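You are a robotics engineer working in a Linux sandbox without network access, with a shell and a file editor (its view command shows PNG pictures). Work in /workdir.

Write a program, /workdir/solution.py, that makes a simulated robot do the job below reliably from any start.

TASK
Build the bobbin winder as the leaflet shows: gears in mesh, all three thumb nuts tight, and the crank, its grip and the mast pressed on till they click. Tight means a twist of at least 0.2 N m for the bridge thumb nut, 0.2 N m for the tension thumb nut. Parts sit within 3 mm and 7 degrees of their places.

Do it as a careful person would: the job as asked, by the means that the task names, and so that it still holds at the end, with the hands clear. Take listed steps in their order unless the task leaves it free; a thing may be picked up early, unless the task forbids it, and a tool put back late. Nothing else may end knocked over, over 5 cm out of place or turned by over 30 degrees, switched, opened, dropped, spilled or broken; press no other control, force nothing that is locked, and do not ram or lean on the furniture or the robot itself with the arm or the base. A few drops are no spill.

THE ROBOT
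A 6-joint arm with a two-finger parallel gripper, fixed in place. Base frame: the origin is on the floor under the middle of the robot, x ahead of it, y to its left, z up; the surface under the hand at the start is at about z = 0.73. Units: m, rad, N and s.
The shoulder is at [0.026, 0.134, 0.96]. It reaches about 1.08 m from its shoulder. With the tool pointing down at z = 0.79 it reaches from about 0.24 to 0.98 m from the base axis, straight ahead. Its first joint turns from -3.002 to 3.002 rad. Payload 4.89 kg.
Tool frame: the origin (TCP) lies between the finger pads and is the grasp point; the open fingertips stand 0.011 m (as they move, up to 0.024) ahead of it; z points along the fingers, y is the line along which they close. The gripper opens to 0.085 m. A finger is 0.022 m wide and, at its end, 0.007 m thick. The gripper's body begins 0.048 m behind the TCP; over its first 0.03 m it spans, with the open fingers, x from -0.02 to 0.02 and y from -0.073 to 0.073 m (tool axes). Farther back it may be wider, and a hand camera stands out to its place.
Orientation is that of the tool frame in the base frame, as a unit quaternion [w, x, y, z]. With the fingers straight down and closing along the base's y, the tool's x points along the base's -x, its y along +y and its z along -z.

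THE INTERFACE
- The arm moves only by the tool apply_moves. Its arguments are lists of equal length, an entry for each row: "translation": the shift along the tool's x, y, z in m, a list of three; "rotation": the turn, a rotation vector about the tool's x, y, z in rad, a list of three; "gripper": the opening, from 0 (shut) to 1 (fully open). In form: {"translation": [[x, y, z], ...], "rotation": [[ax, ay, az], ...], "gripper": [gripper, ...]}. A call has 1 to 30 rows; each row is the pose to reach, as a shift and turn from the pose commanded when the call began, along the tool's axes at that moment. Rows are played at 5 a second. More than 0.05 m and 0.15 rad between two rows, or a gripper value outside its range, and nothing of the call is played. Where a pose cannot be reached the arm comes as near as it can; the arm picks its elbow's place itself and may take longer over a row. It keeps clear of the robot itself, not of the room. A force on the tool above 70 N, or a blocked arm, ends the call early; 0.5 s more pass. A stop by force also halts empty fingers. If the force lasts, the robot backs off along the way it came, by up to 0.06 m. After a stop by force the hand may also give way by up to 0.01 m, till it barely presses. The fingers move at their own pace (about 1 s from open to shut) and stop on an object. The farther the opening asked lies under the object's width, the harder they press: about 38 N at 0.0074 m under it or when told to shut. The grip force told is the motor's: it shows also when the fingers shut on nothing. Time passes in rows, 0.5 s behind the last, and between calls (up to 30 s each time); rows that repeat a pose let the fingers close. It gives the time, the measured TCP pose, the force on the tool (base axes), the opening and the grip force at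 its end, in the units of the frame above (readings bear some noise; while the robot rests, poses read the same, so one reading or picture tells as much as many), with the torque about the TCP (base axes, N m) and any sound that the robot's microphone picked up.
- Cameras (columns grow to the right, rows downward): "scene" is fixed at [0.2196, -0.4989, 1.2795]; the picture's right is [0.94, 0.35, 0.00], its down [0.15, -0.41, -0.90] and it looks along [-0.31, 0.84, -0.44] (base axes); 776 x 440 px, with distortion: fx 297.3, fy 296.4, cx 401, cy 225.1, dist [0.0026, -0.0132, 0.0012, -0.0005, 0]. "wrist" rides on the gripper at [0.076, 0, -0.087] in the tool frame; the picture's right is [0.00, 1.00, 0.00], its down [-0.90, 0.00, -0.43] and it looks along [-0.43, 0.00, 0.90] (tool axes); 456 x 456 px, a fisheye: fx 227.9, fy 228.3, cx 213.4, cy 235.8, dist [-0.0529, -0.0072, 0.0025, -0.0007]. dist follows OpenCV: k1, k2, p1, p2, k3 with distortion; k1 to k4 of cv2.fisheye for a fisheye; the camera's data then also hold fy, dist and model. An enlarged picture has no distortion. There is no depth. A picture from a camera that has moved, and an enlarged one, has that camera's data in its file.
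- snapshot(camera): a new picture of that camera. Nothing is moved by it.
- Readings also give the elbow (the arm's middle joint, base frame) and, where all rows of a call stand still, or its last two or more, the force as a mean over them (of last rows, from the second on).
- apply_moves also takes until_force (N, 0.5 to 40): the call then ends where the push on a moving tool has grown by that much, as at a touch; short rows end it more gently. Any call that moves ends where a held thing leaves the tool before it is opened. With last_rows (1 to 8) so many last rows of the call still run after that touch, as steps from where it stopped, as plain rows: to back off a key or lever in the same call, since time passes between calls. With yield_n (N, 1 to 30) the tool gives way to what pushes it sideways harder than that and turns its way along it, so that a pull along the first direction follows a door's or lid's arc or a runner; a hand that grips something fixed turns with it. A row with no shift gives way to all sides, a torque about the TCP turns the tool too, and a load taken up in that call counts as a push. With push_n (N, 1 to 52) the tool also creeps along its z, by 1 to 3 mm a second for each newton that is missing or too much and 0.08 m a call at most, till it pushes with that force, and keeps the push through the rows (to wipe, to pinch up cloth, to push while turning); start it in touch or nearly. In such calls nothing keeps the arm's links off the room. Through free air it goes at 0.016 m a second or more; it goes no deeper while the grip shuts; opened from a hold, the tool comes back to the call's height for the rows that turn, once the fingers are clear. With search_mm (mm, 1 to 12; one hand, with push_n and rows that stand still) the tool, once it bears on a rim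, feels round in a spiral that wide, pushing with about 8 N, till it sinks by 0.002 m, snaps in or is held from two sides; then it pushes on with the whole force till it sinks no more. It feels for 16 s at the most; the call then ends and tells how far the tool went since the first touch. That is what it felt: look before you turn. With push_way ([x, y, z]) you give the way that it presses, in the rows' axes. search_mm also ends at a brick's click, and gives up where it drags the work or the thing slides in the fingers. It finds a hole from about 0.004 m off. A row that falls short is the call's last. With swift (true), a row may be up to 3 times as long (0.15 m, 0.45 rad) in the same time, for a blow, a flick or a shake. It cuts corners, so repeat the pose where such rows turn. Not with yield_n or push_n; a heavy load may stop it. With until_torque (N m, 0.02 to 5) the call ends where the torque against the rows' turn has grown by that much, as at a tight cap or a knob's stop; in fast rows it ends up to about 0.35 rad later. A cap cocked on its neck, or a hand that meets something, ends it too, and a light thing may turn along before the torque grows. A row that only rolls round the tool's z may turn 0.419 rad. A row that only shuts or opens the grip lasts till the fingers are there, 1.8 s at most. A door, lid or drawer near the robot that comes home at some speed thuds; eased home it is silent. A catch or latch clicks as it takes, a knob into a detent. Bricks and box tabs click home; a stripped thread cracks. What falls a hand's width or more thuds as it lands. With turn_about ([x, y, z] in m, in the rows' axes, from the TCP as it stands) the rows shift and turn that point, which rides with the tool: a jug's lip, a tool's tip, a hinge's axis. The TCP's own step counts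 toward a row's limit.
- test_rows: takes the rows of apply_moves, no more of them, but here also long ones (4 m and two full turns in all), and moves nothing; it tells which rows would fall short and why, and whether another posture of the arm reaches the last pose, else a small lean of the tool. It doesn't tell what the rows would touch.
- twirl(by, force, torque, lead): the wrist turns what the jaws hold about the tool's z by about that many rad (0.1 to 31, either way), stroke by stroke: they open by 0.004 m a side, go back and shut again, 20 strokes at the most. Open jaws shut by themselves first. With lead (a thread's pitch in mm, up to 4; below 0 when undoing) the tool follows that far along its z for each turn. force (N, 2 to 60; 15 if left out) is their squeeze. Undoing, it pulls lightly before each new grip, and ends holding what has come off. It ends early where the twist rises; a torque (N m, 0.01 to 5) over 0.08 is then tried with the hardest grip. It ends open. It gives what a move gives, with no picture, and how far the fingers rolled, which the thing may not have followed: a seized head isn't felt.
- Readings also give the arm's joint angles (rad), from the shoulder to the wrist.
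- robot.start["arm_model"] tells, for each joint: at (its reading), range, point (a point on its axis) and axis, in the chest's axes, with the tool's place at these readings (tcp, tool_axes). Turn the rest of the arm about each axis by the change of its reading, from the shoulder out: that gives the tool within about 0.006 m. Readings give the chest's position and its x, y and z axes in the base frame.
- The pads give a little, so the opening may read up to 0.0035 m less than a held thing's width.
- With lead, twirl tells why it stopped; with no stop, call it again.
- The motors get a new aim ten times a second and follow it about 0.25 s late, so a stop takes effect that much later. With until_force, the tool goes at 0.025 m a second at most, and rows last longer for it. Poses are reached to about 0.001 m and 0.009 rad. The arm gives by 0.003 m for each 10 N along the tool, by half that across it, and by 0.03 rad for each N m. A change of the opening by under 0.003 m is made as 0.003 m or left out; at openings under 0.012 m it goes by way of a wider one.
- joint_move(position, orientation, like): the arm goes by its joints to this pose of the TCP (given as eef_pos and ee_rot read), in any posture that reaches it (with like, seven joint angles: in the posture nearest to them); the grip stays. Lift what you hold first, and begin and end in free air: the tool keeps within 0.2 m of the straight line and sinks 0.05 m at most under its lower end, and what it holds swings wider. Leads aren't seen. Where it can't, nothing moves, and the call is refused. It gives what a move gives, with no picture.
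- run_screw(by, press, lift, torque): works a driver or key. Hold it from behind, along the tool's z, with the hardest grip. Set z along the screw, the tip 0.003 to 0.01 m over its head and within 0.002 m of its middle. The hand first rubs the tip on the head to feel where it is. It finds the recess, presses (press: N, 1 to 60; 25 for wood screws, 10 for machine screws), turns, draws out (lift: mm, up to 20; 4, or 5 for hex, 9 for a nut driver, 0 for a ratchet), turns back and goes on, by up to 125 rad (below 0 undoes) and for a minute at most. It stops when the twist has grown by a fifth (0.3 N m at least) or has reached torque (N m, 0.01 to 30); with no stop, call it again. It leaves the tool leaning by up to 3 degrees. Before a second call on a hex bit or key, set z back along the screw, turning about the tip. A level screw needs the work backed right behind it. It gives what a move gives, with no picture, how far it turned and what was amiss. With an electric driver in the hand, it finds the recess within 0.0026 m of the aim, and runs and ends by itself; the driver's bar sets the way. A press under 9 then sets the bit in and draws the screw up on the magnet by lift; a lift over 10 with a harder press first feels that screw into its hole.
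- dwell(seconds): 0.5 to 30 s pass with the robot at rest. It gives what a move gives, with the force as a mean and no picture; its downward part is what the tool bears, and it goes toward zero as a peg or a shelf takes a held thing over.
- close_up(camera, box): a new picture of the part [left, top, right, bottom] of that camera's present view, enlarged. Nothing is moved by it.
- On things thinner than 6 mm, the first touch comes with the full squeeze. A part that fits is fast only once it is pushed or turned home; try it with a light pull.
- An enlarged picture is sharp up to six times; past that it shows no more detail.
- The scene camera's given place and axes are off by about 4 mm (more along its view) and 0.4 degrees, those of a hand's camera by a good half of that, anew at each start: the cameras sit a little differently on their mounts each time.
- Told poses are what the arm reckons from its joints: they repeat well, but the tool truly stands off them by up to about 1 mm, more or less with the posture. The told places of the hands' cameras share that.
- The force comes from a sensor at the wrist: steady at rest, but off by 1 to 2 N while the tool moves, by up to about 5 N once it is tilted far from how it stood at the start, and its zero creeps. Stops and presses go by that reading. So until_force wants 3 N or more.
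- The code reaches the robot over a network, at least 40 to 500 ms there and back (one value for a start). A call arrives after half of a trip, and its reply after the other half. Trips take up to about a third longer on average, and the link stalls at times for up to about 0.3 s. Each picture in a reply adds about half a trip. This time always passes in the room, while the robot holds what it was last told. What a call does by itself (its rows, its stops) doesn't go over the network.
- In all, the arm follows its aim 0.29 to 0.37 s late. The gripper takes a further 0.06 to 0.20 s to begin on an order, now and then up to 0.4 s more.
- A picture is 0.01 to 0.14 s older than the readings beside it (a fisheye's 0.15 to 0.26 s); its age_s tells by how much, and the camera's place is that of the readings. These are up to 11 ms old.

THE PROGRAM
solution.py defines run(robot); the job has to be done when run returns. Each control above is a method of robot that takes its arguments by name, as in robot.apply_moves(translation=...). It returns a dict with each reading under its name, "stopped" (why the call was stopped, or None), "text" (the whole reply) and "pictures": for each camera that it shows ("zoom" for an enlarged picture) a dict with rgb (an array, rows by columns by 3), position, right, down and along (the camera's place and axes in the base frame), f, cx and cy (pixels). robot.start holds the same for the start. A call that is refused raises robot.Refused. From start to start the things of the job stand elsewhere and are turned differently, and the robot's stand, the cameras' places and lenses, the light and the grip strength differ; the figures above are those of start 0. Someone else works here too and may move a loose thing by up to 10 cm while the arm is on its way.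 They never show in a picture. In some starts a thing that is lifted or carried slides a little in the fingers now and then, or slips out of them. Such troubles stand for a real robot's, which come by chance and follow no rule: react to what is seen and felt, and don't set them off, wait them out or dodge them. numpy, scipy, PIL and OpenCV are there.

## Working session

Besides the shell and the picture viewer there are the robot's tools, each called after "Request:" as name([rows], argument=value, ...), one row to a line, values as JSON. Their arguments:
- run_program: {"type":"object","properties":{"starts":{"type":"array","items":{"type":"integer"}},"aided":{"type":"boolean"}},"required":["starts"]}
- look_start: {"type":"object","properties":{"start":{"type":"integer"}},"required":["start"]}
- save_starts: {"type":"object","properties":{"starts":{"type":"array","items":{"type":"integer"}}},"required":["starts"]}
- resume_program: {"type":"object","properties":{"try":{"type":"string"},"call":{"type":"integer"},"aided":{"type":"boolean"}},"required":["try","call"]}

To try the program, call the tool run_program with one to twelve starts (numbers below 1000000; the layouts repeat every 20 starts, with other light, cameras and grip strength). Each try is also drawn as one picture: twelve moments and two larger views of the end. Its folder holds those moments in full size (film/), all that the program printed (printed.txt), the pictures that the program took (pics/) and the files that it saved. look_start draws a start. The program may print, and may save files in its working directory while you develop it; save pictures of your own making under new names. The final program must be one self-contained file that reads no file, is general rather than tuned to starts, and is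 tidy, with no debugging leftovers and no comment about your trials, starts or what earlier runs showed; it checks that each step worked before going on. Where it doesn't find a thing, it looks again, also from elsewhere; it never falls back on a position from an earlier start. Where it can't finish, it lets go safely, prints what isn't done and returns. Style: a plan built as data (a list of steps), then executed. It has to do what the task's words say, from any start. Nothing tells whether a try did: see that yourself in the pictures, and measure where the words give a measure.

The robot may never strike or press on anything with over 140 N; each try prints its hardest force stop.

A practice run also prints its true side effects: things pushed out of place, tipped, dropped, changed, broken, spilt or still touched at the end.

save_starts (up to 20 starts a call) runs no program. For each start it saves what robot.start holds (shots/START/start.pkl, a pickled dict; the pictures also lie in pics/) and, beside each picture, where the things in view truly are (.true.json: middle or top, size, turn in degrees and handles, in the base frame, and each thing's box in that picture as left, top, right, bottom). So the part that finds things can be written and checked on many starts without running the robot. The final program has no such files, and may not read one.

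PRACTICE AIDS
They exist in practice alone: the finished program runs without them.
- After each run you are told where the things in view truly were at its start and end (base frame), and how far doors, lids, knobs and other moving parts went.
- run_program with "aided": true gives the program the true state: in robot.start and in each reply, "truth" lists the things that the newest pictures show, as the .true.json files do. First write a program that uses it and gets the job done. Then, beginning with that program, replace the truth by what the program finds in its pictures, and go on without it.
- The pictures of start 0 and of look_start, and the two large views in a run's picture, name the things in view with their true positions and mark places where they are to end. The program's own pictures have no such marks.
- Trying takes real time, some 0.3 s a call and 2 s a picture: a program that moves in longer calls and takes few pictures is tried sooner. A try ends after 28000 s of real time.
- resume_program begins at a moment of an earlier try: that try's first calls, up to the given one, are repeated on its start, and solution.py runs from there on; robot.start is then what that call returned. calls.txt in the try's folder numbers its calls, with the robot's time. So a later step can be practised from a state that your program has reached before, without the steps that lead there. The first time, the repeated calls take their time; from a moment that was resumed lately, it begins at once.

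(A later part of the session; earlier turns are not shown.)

```bash
cd /workdir && cat dev/vision.py
```

```text
from dataclasses import dataclass
from functools import cached_property

import cv2
import numpy as np
from scipy.spatial.transform import Rotation

MM = 0.001
EX, EY, EZ = np.eye(3)


# ----------------------------------------------------------------------------- geometry

def unit(v):
    v = np.asarray(v, float)
    return v / np.maximum(np.linalg.norm(v, axis=-1, keepdims=True), 1e-12)


def turn(vector):
    return Rotation.from_rotvec(vector).as_matrix()


def turn_vector(matrix):
    return Rotation.from_matrix(matrix).as_rotvec()


def wrap(angle, period=2 * np.pi):
    return (angle + period / 2) % period - period / 2


def heading(angle):
    return np.array([np.cos(angle), np.sin(angle), 0.0])


def bearing(v):
    return float(np.arctan2(v[1], v[0]))


def swing(a, b):
    """The smallest turn that takes direction a to direction b."""
    axis = np.cross(a, b)
    return turn(unit(axis) * np.arctan2(np.linalg.norm(axis), np.dot(a, b)))


class Pose:
    """A rigid frame: origin p and axes R (columns)."""

    def __init__(self, p=(0, 0, 0), R=None):
        self.p = np.array(p, float)
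        self.R = np.eye(3) if R is None else np.array(R, float)

    def __matmul__(self, other):
        return Pose(self.p + self.R @ other.p, self.R @ other.R)

    def inverse(self):
        return Pose(-self.R.T @ self.p, self.R.T)

    def at(self, points):
        return np.asarray(points, float) @ self.R.T + self.p

    def local(self, points):
        return (np.asarray(points, float) - self.p) @ self.R

    def shifted(self, by):
        return Pose(self.p + by, self.R)

    @property
    def axis(self):
        return self.R[:, 2]

    @property
    def yaw(self):
        return bearing(self.R[:, 0])

    @property
    def tilt(self):
        return float(np.arccos(np.clip(self.R[2, 2], -1, 1)))


def upright(p, yaw=0.0):
    return Pose(p, turn(EZ * yaw))


# ----------------------------------------------------------------------------- pictures

EDGE_CONTRAST = 3.0     # grey levels per pixel at which an edge counts half


def told_pose(picture):
    axes = np.column_stack([picture['right'], picture['down'], picture['along']])
    return Pose(picture['position'], Rotation.from_matrix(axes).as_matrix())


def to_pixels(lens, points):
    """Pixels of points given in the camera's frame."""
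    x, y, z = points[..., 0], points[..., 1], points[..., 2]
    if lens.get('model') == 'fisheye':
        r = np.maximum(np.hypot(x, y), 1e-9)
        a = np.arctan2(r, z)
        k = lens['dist']
        scale = a * (1 + a ** 2 * (k[0] + a ** 2 * (k[1] + a ** 2 * (k[2] + a ** 2 * k[3])))) / r
        scale = np.where(a < 1.3, scale, 1e3)
    else:
        scale = 1 / np.maximum(z, 1e-6)
    return np.stack([lens['cx'] + lens['f'] * x * scale,
                     lens['cy'] + lens.get('fy', lens['f']) * y * scale], -1)


class View:
    """A picture and the place of its camera."""

    def __init__(self, picture, pose, balance=(1, 1, 1)):
        self.lens = {k: v for k, v in picture.items() if k != 'rgb'}
        self.pose = pose
        glare = np.clip((picture['rgb'].min(2, keepdims=True) - 225.0) / 25, 0, 1)
        image = np.minimum(picture['rgb'] * (glare + (1 - glare) * np.array(balance)), 255)
        self.image = cv2.GaussianBlur(image.astype(np.float32), (0, 0), 0.8)
        self.size = np.array(self.image.shape[1::-1])

    def pixels(self, points):
        return to_pixels(self.lens, self.pose.local(points))

    def margin(self, pixels):
        return np.minimum(pixels, self.size - 1 - pixels).min(-1)

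    def sample(self, pixels):
        flat = pixels.reshape(-1, pixels.shape[-2], 2).astype(np.float32)
        out = cv2.remap(self.image, flat, None, cv2.INTER_LINEAR, borderMode=cv2.BORDER_REPLICATE)
        return out.reshape(pixels.shape[:-1] + (3,))

    def colours(self, points):
        return self.sample(self.pixels(points))

    @cached_property
    def grains(self):
        return {}

    def grain(self, pixels):
        """The edges' directions, as doubled angles, at a coarseness of so many pixels."""
        pixels = max(1, round(pixels))
        if pixels not in self.grains:
            image = cv2.GaussianBlur(self.image, (0, 0), 0.6 * pixels)
            gx, gy = (cv2.Sobel(image, -1, *way) * (pixels / 8) for way in ((1, 0), (0, 1)))
            xx, yy, xy = (gx * gx).mean(2), (gy * gy).mean(2), (gx * gy).mean(2)
            self.grains[pixels] = np.dstack([xx - yy, 2 * xy]) / (xx + yy + (1.5 * EDGE_CONTRAST) ** 2)[..., None]
        return self.grains[pixels]


class TopView(View):
    """Pictures from one camera place, joined as a camera looking straight down would see them."""

    def __init__(self, views, centre, half, step, yaw=0.0):
        count = int(2 * half / step)
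        self.pose = Pose(views[0].pose.p, turn(EZ * yaw) @ np.diag([1.0, -1.0, -1.0]))
        x, y, depth = self.pose.local(centre)
        self.lens = dict(f=depth / step, cx=count / 2 - x / step, cy=count / 2 - y / step)
        self.size = np.array([count, count])
        ground = self.place(np.dstack(np.meshgrid(np.arange(count), np.arange(count))), centre[2])
        total, weights = 0, 0
        for view in views:
            pixels = view.pixels(ground)
            weight = (np.clip(view.margin(pixels), 0, 25) + 1e-4)[..., None]
            total, weights = total + weight * view.sample(pixels), weights + weight
        self.image = (total / weights).astype(np.float32)
        self.covered = weights[..., 0] > 0.5
        self.step = step

    def margin(self, pixels):
        columns, rows = np.moveaxis(np.clip(pixels, 0, self.size - 1).astype(int), -1, 0)
        return np.where(self.covered[rows, columns], super().margin(pixels), -1)

    def standing_out(self, window):
        """The pixels that differ from the median colour of a window (m) round them."""
        shrink = window / 31 / self.step
        small = cv2.resize(self.image, None, fx=1 / shrink, fy=1 / shrink, interpolation=cv2.INTER_AREA)
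        usual = cv2.resize(cv2.medianBlur(small.astype(np.uint8), 31), tuple(self.size)).astype(np.float32)
        change = np.log(self.image + 20) - np.log(usual + 20)
        return self.covered & ((np.abs(change.mean(2)) > 0.17) | (change.std(2) > 0.065))

    def place(self, pixels, z):
        """The points at height z that these pixels show."""
        depth = self.pose.p[2] - z
        flat = (np.asarray(pixels) - (self.lens['cx'], self.lens['cy'])) * depth / self.lens['f']
        return self.pose.at(np.concatenate([flat, np.full(flat.shape[:-1] + (1,), depth)], -1))


@dataclass(frozen=True)
class Colour:
    """Ranges of hue (degrees), saturation and brightness (0 to 1)."""
    hue: tuple = (0, 360)
    saturation: tuple = (0, 1)
    brightness: tuple = (0, 1)

    def mask(self, rgb):
        hsv = cv2.cvtColor(np.atleast_2d(rgb).reshape(-1, 1, 3).astype(np.float32) / 255, cv2.COLOR_RGB2HSV)
        hue, saturation, brightness = hsv.reshape(-1, 3).T
        inside = (((hue - self.hue[0]) % 360 <= self.hue[1] - self.hue[0])
                  & (saturation >= self.saturation[0]) & (saturation <= self.saturation[1])
                  & (brightness >= self.brightness[0]) & (brightness <= self.brightness[1] + 1e-3))
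        return inside.reshape(rgb.shape[:-1])


class Either:
    """Any of several colours."""

    def __init__(self, *colours):
        self.colours = colours

    def mask(self, rgb):
        return np.any([colour.mask(rgb) for colour in self.colours], 0)


# ----------------------------------------------------------------------------- shapes

def circle(radius, z, centre=(0, 0), count=None):
    """Points and tangents of a level circle; sizes in mm, result in m."""
    count = count or int(np.clip(radius * 6, 24, 90))
    a = np.arange(count) * 2 * np.pi / count
    points = np.c_[centre[0] + radius * np.cos(a), centre[1] + radius * np.sin(a), np.full(count, z)]
    return points * MM, np.c_[-np.sin(a), np.cos(a), 0 * a]


def segment(a, b, step=1.5):
    a, b = np.array(a, float), np.array(b, float)
    count = max(1, int(np.linalg.norm(b - a) / step))
    s = (np.arange(count) + 0.5) / count
    return (a + np.outer(s, b - a)) * MM, np.tile(unit(b - a), (count, 1))


def rectangle(x0, x1, half_width, z, step=1.5):
    corners = [(x0, -half_width, z), (x1, -half_width, z), (x1, half_width, z), (x0, half_width, z)]
    return [segment(corners[i], corners[(i + 1) % 4], step) for i in range(4)]


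def teeth(count, z):
    """The outline of a module 2 gear with a tooth along x."""
    flank = [(count - 2.6, 1.4), (count - 0.3, 1.25), (count + 1.8, 0.55)]
    tooth = [(r, -w) for r, w in flank] + flank[::-1]
    corners = [turn(EZ * 2 * np.pi * i / count) @ (r, w, z) for i in range(count) for r, w in tooth]
    return [segment(corners[i - 1], corners[i], 2.0) for i in range(len(corners))]


def turned(*profile, centre=(0, 0)):
    """The cones between the (radius, z) corners of a turned profile."""
    return [(*centre, *a, *b) for a, b in zip(profile, profile[1:]) if b[1] > a[1]]


class Shape:
    """The edges that a thing shows, and the solids that hide some of them (sizes in mm).

    edges: (points, tangents) pairs; cones: (x, y, r0, z0, r1, z1) whose outlines show and which
    hide what lies behind them; drums: the same without an outline; blocks: (low, high) corners,
    whose outlines show if a rounding of their edges is given.
    """

    def __init__(self, edges=(), cones=(), drums=(), blocks=(), rounding=0.0):
        self.rounding = rounding * MM
        self.points, self.tangents = (np.vstack([np.zeros((0, 3))] + [e[i] for e in edges]) for i in (0, 1))
        self.cones = np.array(cones, float).reshape(-1, 6) * MM
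        self.solids = np.vstack([self.cones, np.array(drums, float).reshape(-1, 6) * MM])
        self.blocks = np.array(blocks, float).reshape(-1, 2, 3) * MM

    def outline(self, eye):
        """The edge points, with tangents, that an eye at this place (shape's frame) sees."""
        lines = [(self.points, self.tangents), *self.cone_outlines(eye), *self.block_outlines(eye)]
        points, tangents = (np.vstack([line[i] for line in lines]) for i in (0, 1))
        seen = ~self.hides(points, eye, 0.25 * MM + 0.3 * self.rounding)
        return points[seen], tangents[seen]

    def cone_outlines(self, eye):
        for x, y, r0, z0, r1, z1 in self.cones:
            off = eye[:2] - (x, y)
            ratio = (r0 + (r1 - r0) * (eye[2] - z0) / (z1 - z0)) / max(np.hypot(*off), 1e-9)
            for side in (-1, 1) if abs(ratio) < 0.9 else ():
                way = heading(bearing(off) + side * np.arccos(ratio))
                yield segment((way * r0 + (x, y, z0)) / MM, (way * r1 + (x, y, z1)) / MM)
        for lower, upper in zip(self.cones, self.cones[1:]):
            if (lower[4:] == upper[2:4]).all():
                points, tangents = circle(*upper[2:4] / MM, upper[:2] / MM)
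                rays = eye - points
                below, above = ((rays * np.cross(tangents, EZ)).sum(1) - rays[:, 2] * (r1 - r0) / (z1 - z0)
                                for _, _, r0, z0, r1, z1 in (lower, upper))
                yield points[below * above < 0], tangents[below * above < 0]

    def block_outlines(self, eye):
        for low, high in self.blocks if self.rounding else ():
            half = (high - low) / 2 - self.rounding
            for along, u, v in ((EX, EY, EZ), (EY, EZ, EX), (EZ, EX, EY)):
                for a, b in ((u, v), (v, -u), (-u, -v), (-v, u)):
                    middle = (low + high) / 2 + half * (a + b)
                    ray = eye - middle
                    if (ray @ a) * (ray @ b) < 0:
                        middle = middle + self.rounding * unit(abs(ray @ b) * a + abs(ray @ a) * b)
                        yield segment((middle - half * along) / MM, (middle + half * along) / MM)

    def hides(self, points, eye, inset=0.25 * MM):
        """Whether the solids lie between these points and the eye."""
        rays = eye - points
        rays = np.where(np.abs(rays) < 1e-9, 1e-9, rays)
        behind = np.zeros(len(points), bool)
        for x, y, r0, z0, r1, z1 in self.solids:
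            ends = np.sort((np.array([z0 + inset, z1 - inset]) - points[:, 2:]) / rays[:, 2:], 1).clip(0, 1)
            off = points[:, :2] - (x, y)
            near = -(off * rays[:, :2]).sum(1) / (rays[:, :2] ** 2).sum(1)
            for t in (ends[:, 0], ends[:, 1], np.clip(near, ends[:, 0], ends[:, 1])):
                radius = r0 + (r1 - r0) * (points[:, 2] + t * rays[:, 2] - z0) / (z1 - z0)
                inside = np.hypot(*(off + t[:, None] * rays[:, :2]).T) < radius - inset
                behind |= inside & (ends[:, 1] > ends[:, 0])
        for low, high in self.blocks:
            a, b = (low + inset - points) / rays, (high - inset - points) / rays
            behind |= np.minimum(a, b).max(1).clip(0, 1) < np.maximum(a, b).min(1).clip(0, 1)
        return behind

    def distance(self, points):
        """How far these points are from the solids; below 0 inside."""
        gaps = [np.abs(points - (low + high) / 2) - (high - low) / 2 for low, high in self.blocks]
        for x, y, r0, z0, r1, z1 in self.solids:
            outside = np.hypot(points[:, 0] - x, points[:, 1] - y) - np.interp(points[:, 2], (z0, z1), (r0, r1))
            gaps.append(np.c_[outside, np.abs(points[:, 2] - (z0 + z1) / 2) - (z1 - z0) / 2])
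        return np.min([np.linalg.norm(g.clip(0), axis=1) + g.max(1).clip(None, 0) for g in gaps], 0)

    @cached_property
    def bounds(self):
        return self.hull.min(0), self.hull.max(0)

    @cached_property
    def hull(self):
        """Points along the rims and edges of the solids."""
        lines = [circle(r, z, (x, y), int(np.clip(r * 1.5, 8, 40)))
                 for x, y, r0, z0, r1, z1 in self.solids / MM for r, z in ((r0, z0), (r1, z1))]
        for (x0, y0, z0), (x1, y1, z1) in self.blocks / MM:
            corners = [(x0, y0), (x1, y0), (x1, y1), (x0, y1)]
            lines += [segment((*corners[i - 1], z), (*corners[i], z), 4) for i in range(4) for z in (z0, z1)]
        return np.vstack([line[0] for line in lines])


# ----------------------------------------------------------------------------- fitting shapes to pictures

def hidden(points, eye, screens):
    """Whether any of the screens (shape, pose) lies between these points and the eye."""
    behind = np.zeros(len(points), bool)
    for shape, pose in screens:
        behind |= shape.hides(pose.local(points), pose.local(eye))
    return behind


class Trace:
    """A shape's visible edge points in one view, with their normals in the picture."""

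    def __init__(self, view, shape, pose, screens=()):
        local, tangents = shape.outline(pose.local(view.pose.p))
        world = pose.at(local)
        pixels = view.pixels(world)
        along = view.pixels(world + 0.1 * MM * tangents @ pose.R.T) - pixels
        depth = view.pose.local(world)[:, 2]
        keep = (view.margin(pixels) > 3) & (np.linalg.norm(along, axis=1) > 0.03 * MM * view.lens['f'] / depth)
        keep &= ~hidden(world, view.pose.p, screens)
        self.view, self.local, self.pixels = view, local[keep], pixels[keep]
        self.along = unit(along[keep])
        self.normal = self.along[:, ::-1] * (1, -1)
        self.scale = view.lens['f'] / (np.median(depth[keep]) if keep.any() else 1.0)

    def match(self, reach):
        """Finds the picture's edge next to each point; gives its offset (m) and strength."""
        half = int(max(3, np.ceil(reach * self.scale))) + 2
        steps = np.arange(-half, half + 1.0)
        strip = self.pixels[:, None] + steps[None, :, None] * self.normal[:, None]
        before, here, after = (self.view.sample(strip + s * self.along[:, None]) for s in (-1.5, 0, 1.5))
        colours = (before + here + after) / 3
        askew = np.linalg.norm(after - before, axis=2)[:, 2:-2] / (3 * np.sqrt(3))
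        slope = np.linalg.norm(colours[:, 2:] - colours[:, :-2], axis=2) / (2 * np.sqrt(3))
        left, mid, right = slope[:, :-2], slope[:, 1:-1], slope[:, 2:]
        strength = ((mid >= left) & (mid > right)) * mid ** 2 / (mid ** 2 + (2 * askew) ** 2 + EDGE_CONTRAST ** 2)
        merit = strength * mid ** 0.3 * np.exp(-(steps[2:-2] / (half - 1)) ** 2)
        rows, best = np.arange(len(merit)), merit.argmax(1)
        left, mid, right = left[rows, best], mid[rows, best], right[rows, best]
        offset = steps[2:-2][best] + np.clip(0.5 * (right - left) / np.maximum(2 * mid - left - right, 1e-6), -1, 1)
        self.found = self.pixels + offset[:, None] * self.normal
        self.strength = strength[rows, best]
        return offset / self.scale, self.strength

    def linearise(self, pose):
        """Residuals (m), the points, and each residual's gradient by its point's place."""
        world = pose.at(self.local)
        pixels = self.view.pixels(world)
        residual = ((self.found - pixels) * self.normal).sum(1) / self.scale
        moved = self.view.pixels(world[:, None] + 1e-5 * np.eye(3)) - pixels[:, None]
        return residual, world, (moved * self.normal[:, None]).sum(2) / (1e-5 * self.scale)


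def robust_weight(residual, width):
    return np.clip(1 - (residual / width) ** 2, 0, None) ** 2


def support(shape, pose, views, screens=(), within=0.3 * MM):
    """The share of the shape's visible edges that the pictures bear out, with weight on its worst side."""
    shares = []
    for view in views:
        trace = Trace(view, shape, pose, screens)
        if len(trace.local) > 8:
            width = max(within, 0.9 / trace.scale)
            offset, strength = trace.match(2 * width)
            borne = strength * robust_weight(offset, 2 * width)
            outward = trace.normal * np.sign(((trace.pixels - trace.pixels.mean(0)) * trace.normal).sum(1))[:, None]
            sides = [outward @ heading(a)[:2] > 0.6 for a in np.arange(8) * np.pi / 4]
            worst = min([borne[side].mean() for side in sides if side.sum() > 3], default=0)
            shares.append((0.65 * borne.mean() + 0.35 * worst) * min(1, len(borne) / 25))
    return float(np.mean(shares)) if shares else 0.0


def slide_search(shape, pose, view, ways, span, screens=()):
    """Shifts a shape along the ways, within span, to where its edges best meet the picture's.

    Gives how well they meet there, and the pose.
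    """
    trace = Trace(view, shape, pose, screens)
    if len(trace.local) < 10:
        return 0.0, pose
    step = max(0.35 * MM, 1 / trace.scale, span / 40)
    ticks = np.arange(-span, span + step / 2, step)
    shifts = np.stack(np.meshgrid(*[ticks] * len(ways)), -1).reshape(-1, len(ways)) @ np.array(ways)
    every = max(1, len(trace.local) // 110)
    world, n = pose.at(trace.local[::every]), trace.normal[::every]
    pixels = view.pixels(world[None] + shifts[:, None]).astype(np.float32)
    seen = cv2.remap(view.grain(step * trace.scale), pixels, None, cv2.INTER_LINEAR)
    score = (seen[..., 0] * (n[:, 0] ** 2 - n[:, 1] ** 2) + seen[..., 1] * 2 * n[:, 0] * n[:, 1]).mean(1)
    return score.max(), pose.shifted(shifts[score.argmax()])


def refine(shape, pose, views, slack, screens=(), reaches=(1.5, 1.0, 0.6, 0.4), axes=np.eye(3)):
    """Fits a shape's pose to the pictures' edges.

    slack: how far the pose may be off, as three shifts (m) along the axes and three turns (rad) about them.
    """
    start, frame = pose, np.kron(np.eye(2), axes)
    stiffness = frame @ np.diag((0.3 * MM / np.maximum(slack, 1e-7)) ** 2) @ frame.T
    for reach in reaches:
        traces = [t for t in (Trace(v, shape, pose, screens) for v in views) if len(t.local)]
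        for trace in traces:
            trace.match(reach * MM)
        for _ in range(4):
            normal = stiffness.copy()
            pull = -stiffness @ np.r_[pose.p - start.p, turn_vector(pose.R @ start.R.T)]
            for trace in traces:
                residual, world, gradient = trace.linearise(pose)
                rows = np.c_[gradient, np.cross(world - pose.p, gradient)]
                weight = trace.strength * robust_weight(residual, max(reach * MM, 2 / trace.scale))
                normal += rows.T @ (rows * weight[:, None])
                pull += rows.T @ (weight * residual)
            step = np.linalg.solve(normal, pull)
            pose = Pose(pose.p + step[:3], turn(step[3:]) @ pose.R)
    return pose


def calibrate(shape, poses, views, level):
    """Finds how the camera sits askew, from a level shape as it was fitted in each of several views.

    Gives the turn and shift that the views' places lack, and the shape's true pose.
    """
    traces = [Trace(view, shape, pose) for view, pose in zip(views, poses)]
    for trace in traces:
        trace.match(0.5 * MM)
    pose, error, told = upright((*poses[0].p[:2], level), poses[0].yaw), Pose(), [view.pose for view in views]
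    for width in (20, 20, 5, 2, 1, 0.7, 0.7):
        normal = np.diag([0.05] * 3 + [0.02] * 3 + [0.0] * 3)
        pull = -normal @ np.r_[error.p, turn_vector(error.R), 0, 0, 0]
        for trace in traces:
            camera = trace.view.pose
            residual, world, gradient = trace.linearise(pose)
            rows = np.c_[-gradient @ camera.R, -np.cross(world - camera.p, gradient) @ camera.R,
                         gradient[:, :2], np.cross(world - pose.p, gradient)[:, 2]]
            weight = trace.strength * robust_weight(residual, width * MM)
            normal += rows.T @ (rows * weight[:, None])
            pull += rows.T @ (weight * residual)
        step = np.linalg.solve(normal, pull)
        error = error @ Pose(step[:3], turn(step[3:6]))
        pose = upright(pose.p + (*step[6:8], 0), pose.yaw + step[8])
        for view, camera in zip(views, told):
            view.pose = camera @ error
    return error, pose
```

```bash
cd /workdir && cat dev/debug.py dev/build.sh dev/resume.sh dev/lg.sh dev/fitlib.py
```

```text
# ============================================================================= development aids (not in the final program)
import os, sys, traceback, time, pickle
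np.set_printoptions(precision=2, suppress=True, linewidth=200)
_S = dict(n=0, tag='survey', truth=[], b=None)
def log(*a):
    _S['f'].write(' '.join(str(x) for x in a) + '\n'); _S['f'].flush()
def _p(pose): return f'{pose.p/MM} yaw {np.degrees(pose.yaw):.1f} tilt {np.degrees(pose.tilt):.1f}'
def _overlay(name, view, bodies, screens=()):
    im = cv2.resize(view.image.clip(0, 255).astype('u1'), None, fx=1, fy=1)
    for shape, pose in bodies:
        for q in Trace(view, shape, pose, screens).pixels: im[int(q[1] + .5), int(q[0] + .5)] = (255, 0, 255)
    _S['n'] += 1
    fn = f"o{_S['n']:03d}_{_S['tag'].replace(' ', '_')}_{name}.png"
    cv2.imwrite(fn, im[..., ::-1]); return fn[:4]
def _name(shape):
    for n, v in globals().items():
        if n.isupper() and (v is shape or getattr(v, 'shape', None) is shape): return n
    return shape.blocks / MM
_refine = refine
def refine(shape, pose, views, slack, screens=(), *a, **k):
    out = _refine(shape, pose, views, slack, screens, *a, **k)
    who = sys._getframe(1).f_code.co_name
    if who not in ('sightings', 'calibrate', 'find_base'):
        fns = [_overlay(who, v, [(shape, out)], screens) for v in views]
        ax = k.get('axes', np.eye(3))
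        with open('fits.pkl', 'ab') as f:
            pickle.dump(dict(who=who, tag=_S['tag'], fn=fns[0], shape=_name(shape), start=(pose.p, pose.R), out=(out.p, out.R), axes=ax, slack=slack,
                             views=[(v.image.clip(0, 255).round().astype('u1'), v.lens, v.pose.p, v.pose.R) for v in views],
                             screens=[(_name(sh), w.p, w.R) for sh, w in screens]), f)
        log(f'  {who} {fns[0]} d', (out.p - pose.p) @ ax / MM, 'rot', np.degrees(turn_vector(out.R @ pose.R.T) @ ax),
            'sup', [round(support(shape, out, [v], screens), 2) for v in views], f'z {out.p[2]/MM:.1f}')
    return out
def _wrap(cls, name, after=None, before=None):
    f = getattr(cls, name)
    def g(self, *a, **k):
        if before: before(self, *a, **k)
        r = f(self, *a, **k)
        if after: after(self, r, *a, **k)
        return r
    setattr(cls, name, g)
import io, base64
def _globals(): return {id(v): n for n, v in globals().items() if isinstance(v, (type, Kind, Shape)) and not n.startswith('_') and getattr(v, '__module__', None) == Pose.__module__}
def _freeze(o):
    names = _globals(); f = io.BytesIO(); p = pickle.Pickler(f)
    p.persistent_id = lambda v: 'robot' if isinstance(v, _Spy) else ('step', PLAN.index(v)) if isinstance(v, Step) and v in PLAN else names.get(id(v))
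    p.dump(o); return f.getvalue()
def _thaw(data, robot):
    u = pickle.Unpickler(io.BytesIO(data))
    u.persistent_load = lambda n: robot if n == 'robot' else PLAN[n[1]] if isinstance(n, tuple) else globals()[n]
    return u.load()
def _bare(r): return {k: ({c: {a: b for a, b in p.items() if a != 'rgb'} for c, p in v.items()} if k == 'pictures' else v) for k, v in r.items()}
def _snap(self, step):
    self.arm.reply = _bare(self.arm.reply)
    open(f'state_{self.arm.robot.n}.pkl', 'wb').write(_freeze(self))
def _tag(self, step, *a): _snap(self, step); _S['tag'] = step.name; log(f'== {step.name} #{self.arm.robot.n} t={self.arm.reply["clock"]} real {time.time()-_S["t0"]:.0f}')
_wrap(Builder, 'mount', before=_tag)
_wrap(Builder, 'calibrate', lambda s, r: log('mount', s.arm.mount_error.p / MM, turn_vector(s.arm.mount_error.R) * 1e3, 'base', _p(s.bench.base)))
_wrap(Builder, 'find_base', lambda s, r: log('rough base', _p(s.bench.base)))
_wrap(Builder, 'insert', lambda s, r, step, a: log(f'  left {r/MM:.2f} side', ((s.arm.pose @ s.held.pose).p - s.seat(step).p)[:2] / MM))
_wrap(Builder, 'height', lambda s, r, step: log(f'  height {r/MM:.2f} yaw {np.degrees(s.bench.mounted[step.name].pose.yaw):.1f}'))
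_wrap(Builder, 'measure', lambda s, r, part, *a: log(f'  measured {r} {_p(part.pose)} sc {part.score:.2f}'))
_wrap(Builder, 'sight_host', lambda s, r, step: log(f'  host {_p(s.bench.mounted[step.host].pose)}'))
_wrap(Builder, 'sight_held', lambda s, r, **k: log(f'  held', s.held.pose.p / MM, f'tilt {180-np.degrees(s.held.pose.tilt):.1f} yaw {np.degrees(s.held.pose.yaw):.1f} sc {s.held.score:.2f}'))
_wrap(Builder, 'choose_grasp', lambda s, g, part, step: log(f'  grasp {_p(part.pose)} sc {part.score:.2f} cost {g.cost:.2f} gap {g.gap/MM:.0f} pitch {180-np.degrees(g.hold.tilt):.0f} roll {wrist_roll(part.pose @ g.hold.inverse()):.2f}', g.hold.p / MM))
_wrap(Builder, 'set_down', before=lambda s, *a: log('  set down'))
def _stock(b, r, tops, wanted):
    for t in tops: _overlay('stock', t, [p.body for p in b.loose])
    log('stock', '; '.join(f'{p.kind.name} {p.score:.2f}' + (f'^{np.degrees(p.pose.tilt):.0f}' if p.pose.tilt > 0.1 else '') for p in b.loose), f'[{len(b.loose)}]')
_wrap(Bench, 'take_stock', _stock)
class _Spy:
    def __init__(s, robot): s.r = robot; s.start = robot.start; s.Refused = robot.Refused; s.n = 0
    def __getattr__(s, name):
        def call(**k):
            r = getattr(s.r, name)(**k); s.n += 1
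            with open('replies.pkl', 'ab') as f: pickle.dump((s.n, name, k, _bare(r)), f)
            if name not in ('close_up', 'snapshot'):
                extra = [l for l in r['text'].split('\n') if l.split(':')[0] not in ('clock', 'eef_pos', 'ee_rot', 'ft_force', 'ft_torque', 'finger_gap', 'grasp_force', 'joint angles', 'elbow', 'chest position', 'chest axes', 'mean force') and l.strip() and 'joints allow' not in l and not l.startswith('stopped in row')]
                opts = {a: b for a, b in k.items() if a not in ('translation', 'rotation', 'gripper')}
                still = 'translation' in k and np.abs(k['translation']).max() < 1e-4
                if extra or (opts and opts != {'until_force': 6}) or r['stopped'] or still or np.abs(r['ft_force']).max() > 4:
                    log(f'    #{s.n}', name.replace('apply_moves', ''), ' '.join(f'{a}={b}' for a, b in opts.items()), f"t {r['clock']} z {r['eef_pos'][2]/MM:.1f} gap {r['finger_gap']/MM:.1f} gf {r['grasp_force']} F", np.array(r['ft_force']), 'Tz', r['ft_torque'][2], 'STOP:' if r['stopped'] else '', (r['stopped'] or '').replace('the force on the tool changed by as much as was asked', 'touch').split('; the commanded')[0], '|'.join(extra))
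            return r
        return call
_run = run
def run(robot):
    _S['f'] = open('log.txt', 'w'); _S['t0'] = time.time()
    try:
        spy = _Spy(robot)
        if '_RESUME' in globals():
            b = _thaw(base64.b64decode(_RESUME[1]), spy); spy.n = _RESUME[0]; b.arm.__dict__.setdefault('sounds', []); b.arm.__dict__.setdefault('holds', 0.0)
            if '_experiment' in globals(): _experiment(b)
            else: b.execute([s for s in PLAN if s.name not in b.bench.mounted][:globals().get('_COUNT', 99)])
        else:
            _run(spy)
    except Exception:
        log(traceback.format_exc()); print(traceback.format_exc()[-120:])
    log('end', f'real {time.time()-_S["t0"]:.0f}')
#!/bin/bash
# dev/build.sh [extra files] -> solution.py
cd /workdir/dev; cat vision.py parts.py find.py bench.py arm.py build.py "$@" > ../solution.py; python3 -m pyflakes ../solution.py 2>/dev/null | grep -v "imported but\|redefinition"; python3 -c "import runpy; runpy.run_path('/workdir/solution.py')"
#!/bin/bash
# dev/resume.sh RUN CALL [count] [extra file] : solution.py that resumes from that state
cd /workdir; dev/build.sh debug.py $4
python3 - <<P >> solution.py
import base64, glob
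print('_RESUME = ($2, %r)' % base64.b64encode(open(glob.glob('runs/$1*/state_$2.pkl')[0], 'rb').read()).decode())
print('_COUNT = ${3:-99}')
P
#!/bin/bash
# dev/lg.sh run [from-regex] [width] : compact log (V=1 shows the fits)
grep -v "^    [A-Za-z~^]\|^  File" /workdir/runs/$1*/log.txt | sed -n "/${2:-.}/,\$p" | { [ -n "$V" ] && cat || grep -v " sup \["; } | sed 's/  */ /g; s/\[ /[/g; s/ \]/]/g; s/until_force=8 yield_n=2/feel/; s/stopped in row [0-9]*: //; s/|stopped: the twist.*//; s/the twist at the wrist rose to the torque asked for/TWIST/; s/by=31 force=15 torque=0.3 lead=1.0//' | cut -c1-${3:-210}
"""offline access to fits.pkl"""
import runpy, pickle, glob, numpy as np, cv2, sys, subprocess
src = ''.join(open(f'/workdir/dev/{n}.py').read() for n in 'vision parts find bench arm build'.split())
exec(compile(src, 'sol', 'exec'), globals())
np.set_printoptions(precision=2, suppress=True, linewidth=200)
def mkview(im, lens, p, R):
    v = View.__new__(View); v.image = im.astype(np.float32); v.lens = lens; v.pose = Pose(p, R); v.size = np.array(im.shape[1::-1]); return v
def mkshape(n):
    if isinstance(n, str):
        g = globals()[n]; return getattr(g, 'shape', g)
    return Shape(blocks=n)
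def fits(run):
    out = []
    with open(glob.glob(f'/workdir/runs/{run}*/fits.pkl')[0], 'rb') as f:
        while True:
            try: d = pickle.load(f)
            except EOFError: return out
            d['views'] = [mkview(*v) for v in d['views']]
            d['name'] = d['shape']; d['shape'] = mkshape(d['shape'])
            d['screens'] = [(mkshape(n), Pose(p, R)) for n, p, R in d['screens']]
            d['start'], d['out'] = Pose(*d['start']), Pose(*d['out'])
            out.append(d)
def draw(view, bodies, screens=(), k=2):
    im = cv2.resize(view.image.clip(0, 255).astype('u1'), None, fx=k, fy=k, interpolation=cv2.INTER_CUBIC)
    for shape, pose in bodies:
        for q in Trace(view, shape, pose, screens).pixels:
            cv2.circle(im, (int((q[0] + .5) * k), int((q[1] + .5) * k)), 1, (255, 0, 255), -1)
    return im[..., ::-1]
def mont(ims, n, path='/workdir/tmp/a.png', width=1700):
    h, w = ims[0].shape[:2]; ims = [cv2.resize(i, (w, h)) for i in ims]
    while len(ims) % n: ims.append(ims[0] * 0)
    m = np.vstack([np.hstack(ims[i:i + n]) for i in range(0, len(ims), n)])
    f = min(1, width / m.shape[1], 1500 / m.shape[0]); cv2.imwrite(path, cv2.resize(m, None, fx=f, fy=f, interpolation=cv2.INTER_AREA))
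def tune(make, params, cases, slack=(2,2,0.01,0.01,0.01,50), span=1.2, rounds=2, only=None):
    """cases: [pose, views, screens]; coordinate search on sharp support"""
    slack = np.array(slack) * MM
    def score(params, keep=False):
        shape = make(**params); tot = []
        for c in cases:
            p = refine(shape, c[0], c[1], slack, c[2], reaches=(1.0, 0.5) if keep else (0.5,))
            if keep: c[0] = p
            tot.append(support(shape, p, c[1], c[2], within=0.15 * MM))
        return tot
    print('start', np.array(score(params, True)))
    for r in range(rounds):
        for k in only or params:
            ds = np.linspace(-span, span, 7) / (1 + 2 * r)
            ss = [np.mean(score({**params, k: params[k] + d})) for d in ds]
            params[k] = round(params[k] + ds[int(np.argmax(ss))], 2)
        print(params, np.array(score(params, True)))
    return params
import io, json
def state(run, n):
    u = pickle.Unpickler(open(glob.glob(f'/workdir/runs/{run}*/state_{n}.pkl')[0], 'rb'))
    u.persistent_load = lambda n: None if n == 'robot' else PLAN[n[1]] if isinstance(n, tuple) else globals()[n]
    b = u.load()
    for s, _ in b.bench.bodies(): s.__dict__.setdefault('rounding', 0)
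    return b
def load(f):
    pic = json.load(open(f[:-3] + 'json')); pic['rgb'] = cv2.imread(f)[..., ::-1]; return pic
def pic(run, n): return load(glob.glob(f'/workdir/runs/{run}*/pics/{n:03d}_*.png')[0])
def bodyname(b, i):
    s, p = b.bench.bodies()[i]
    for n, v in globals().items():
        if n.isupper() and (v is s or getattr(v, 'shape', None) is s): return n
    return f'body{i}'
```

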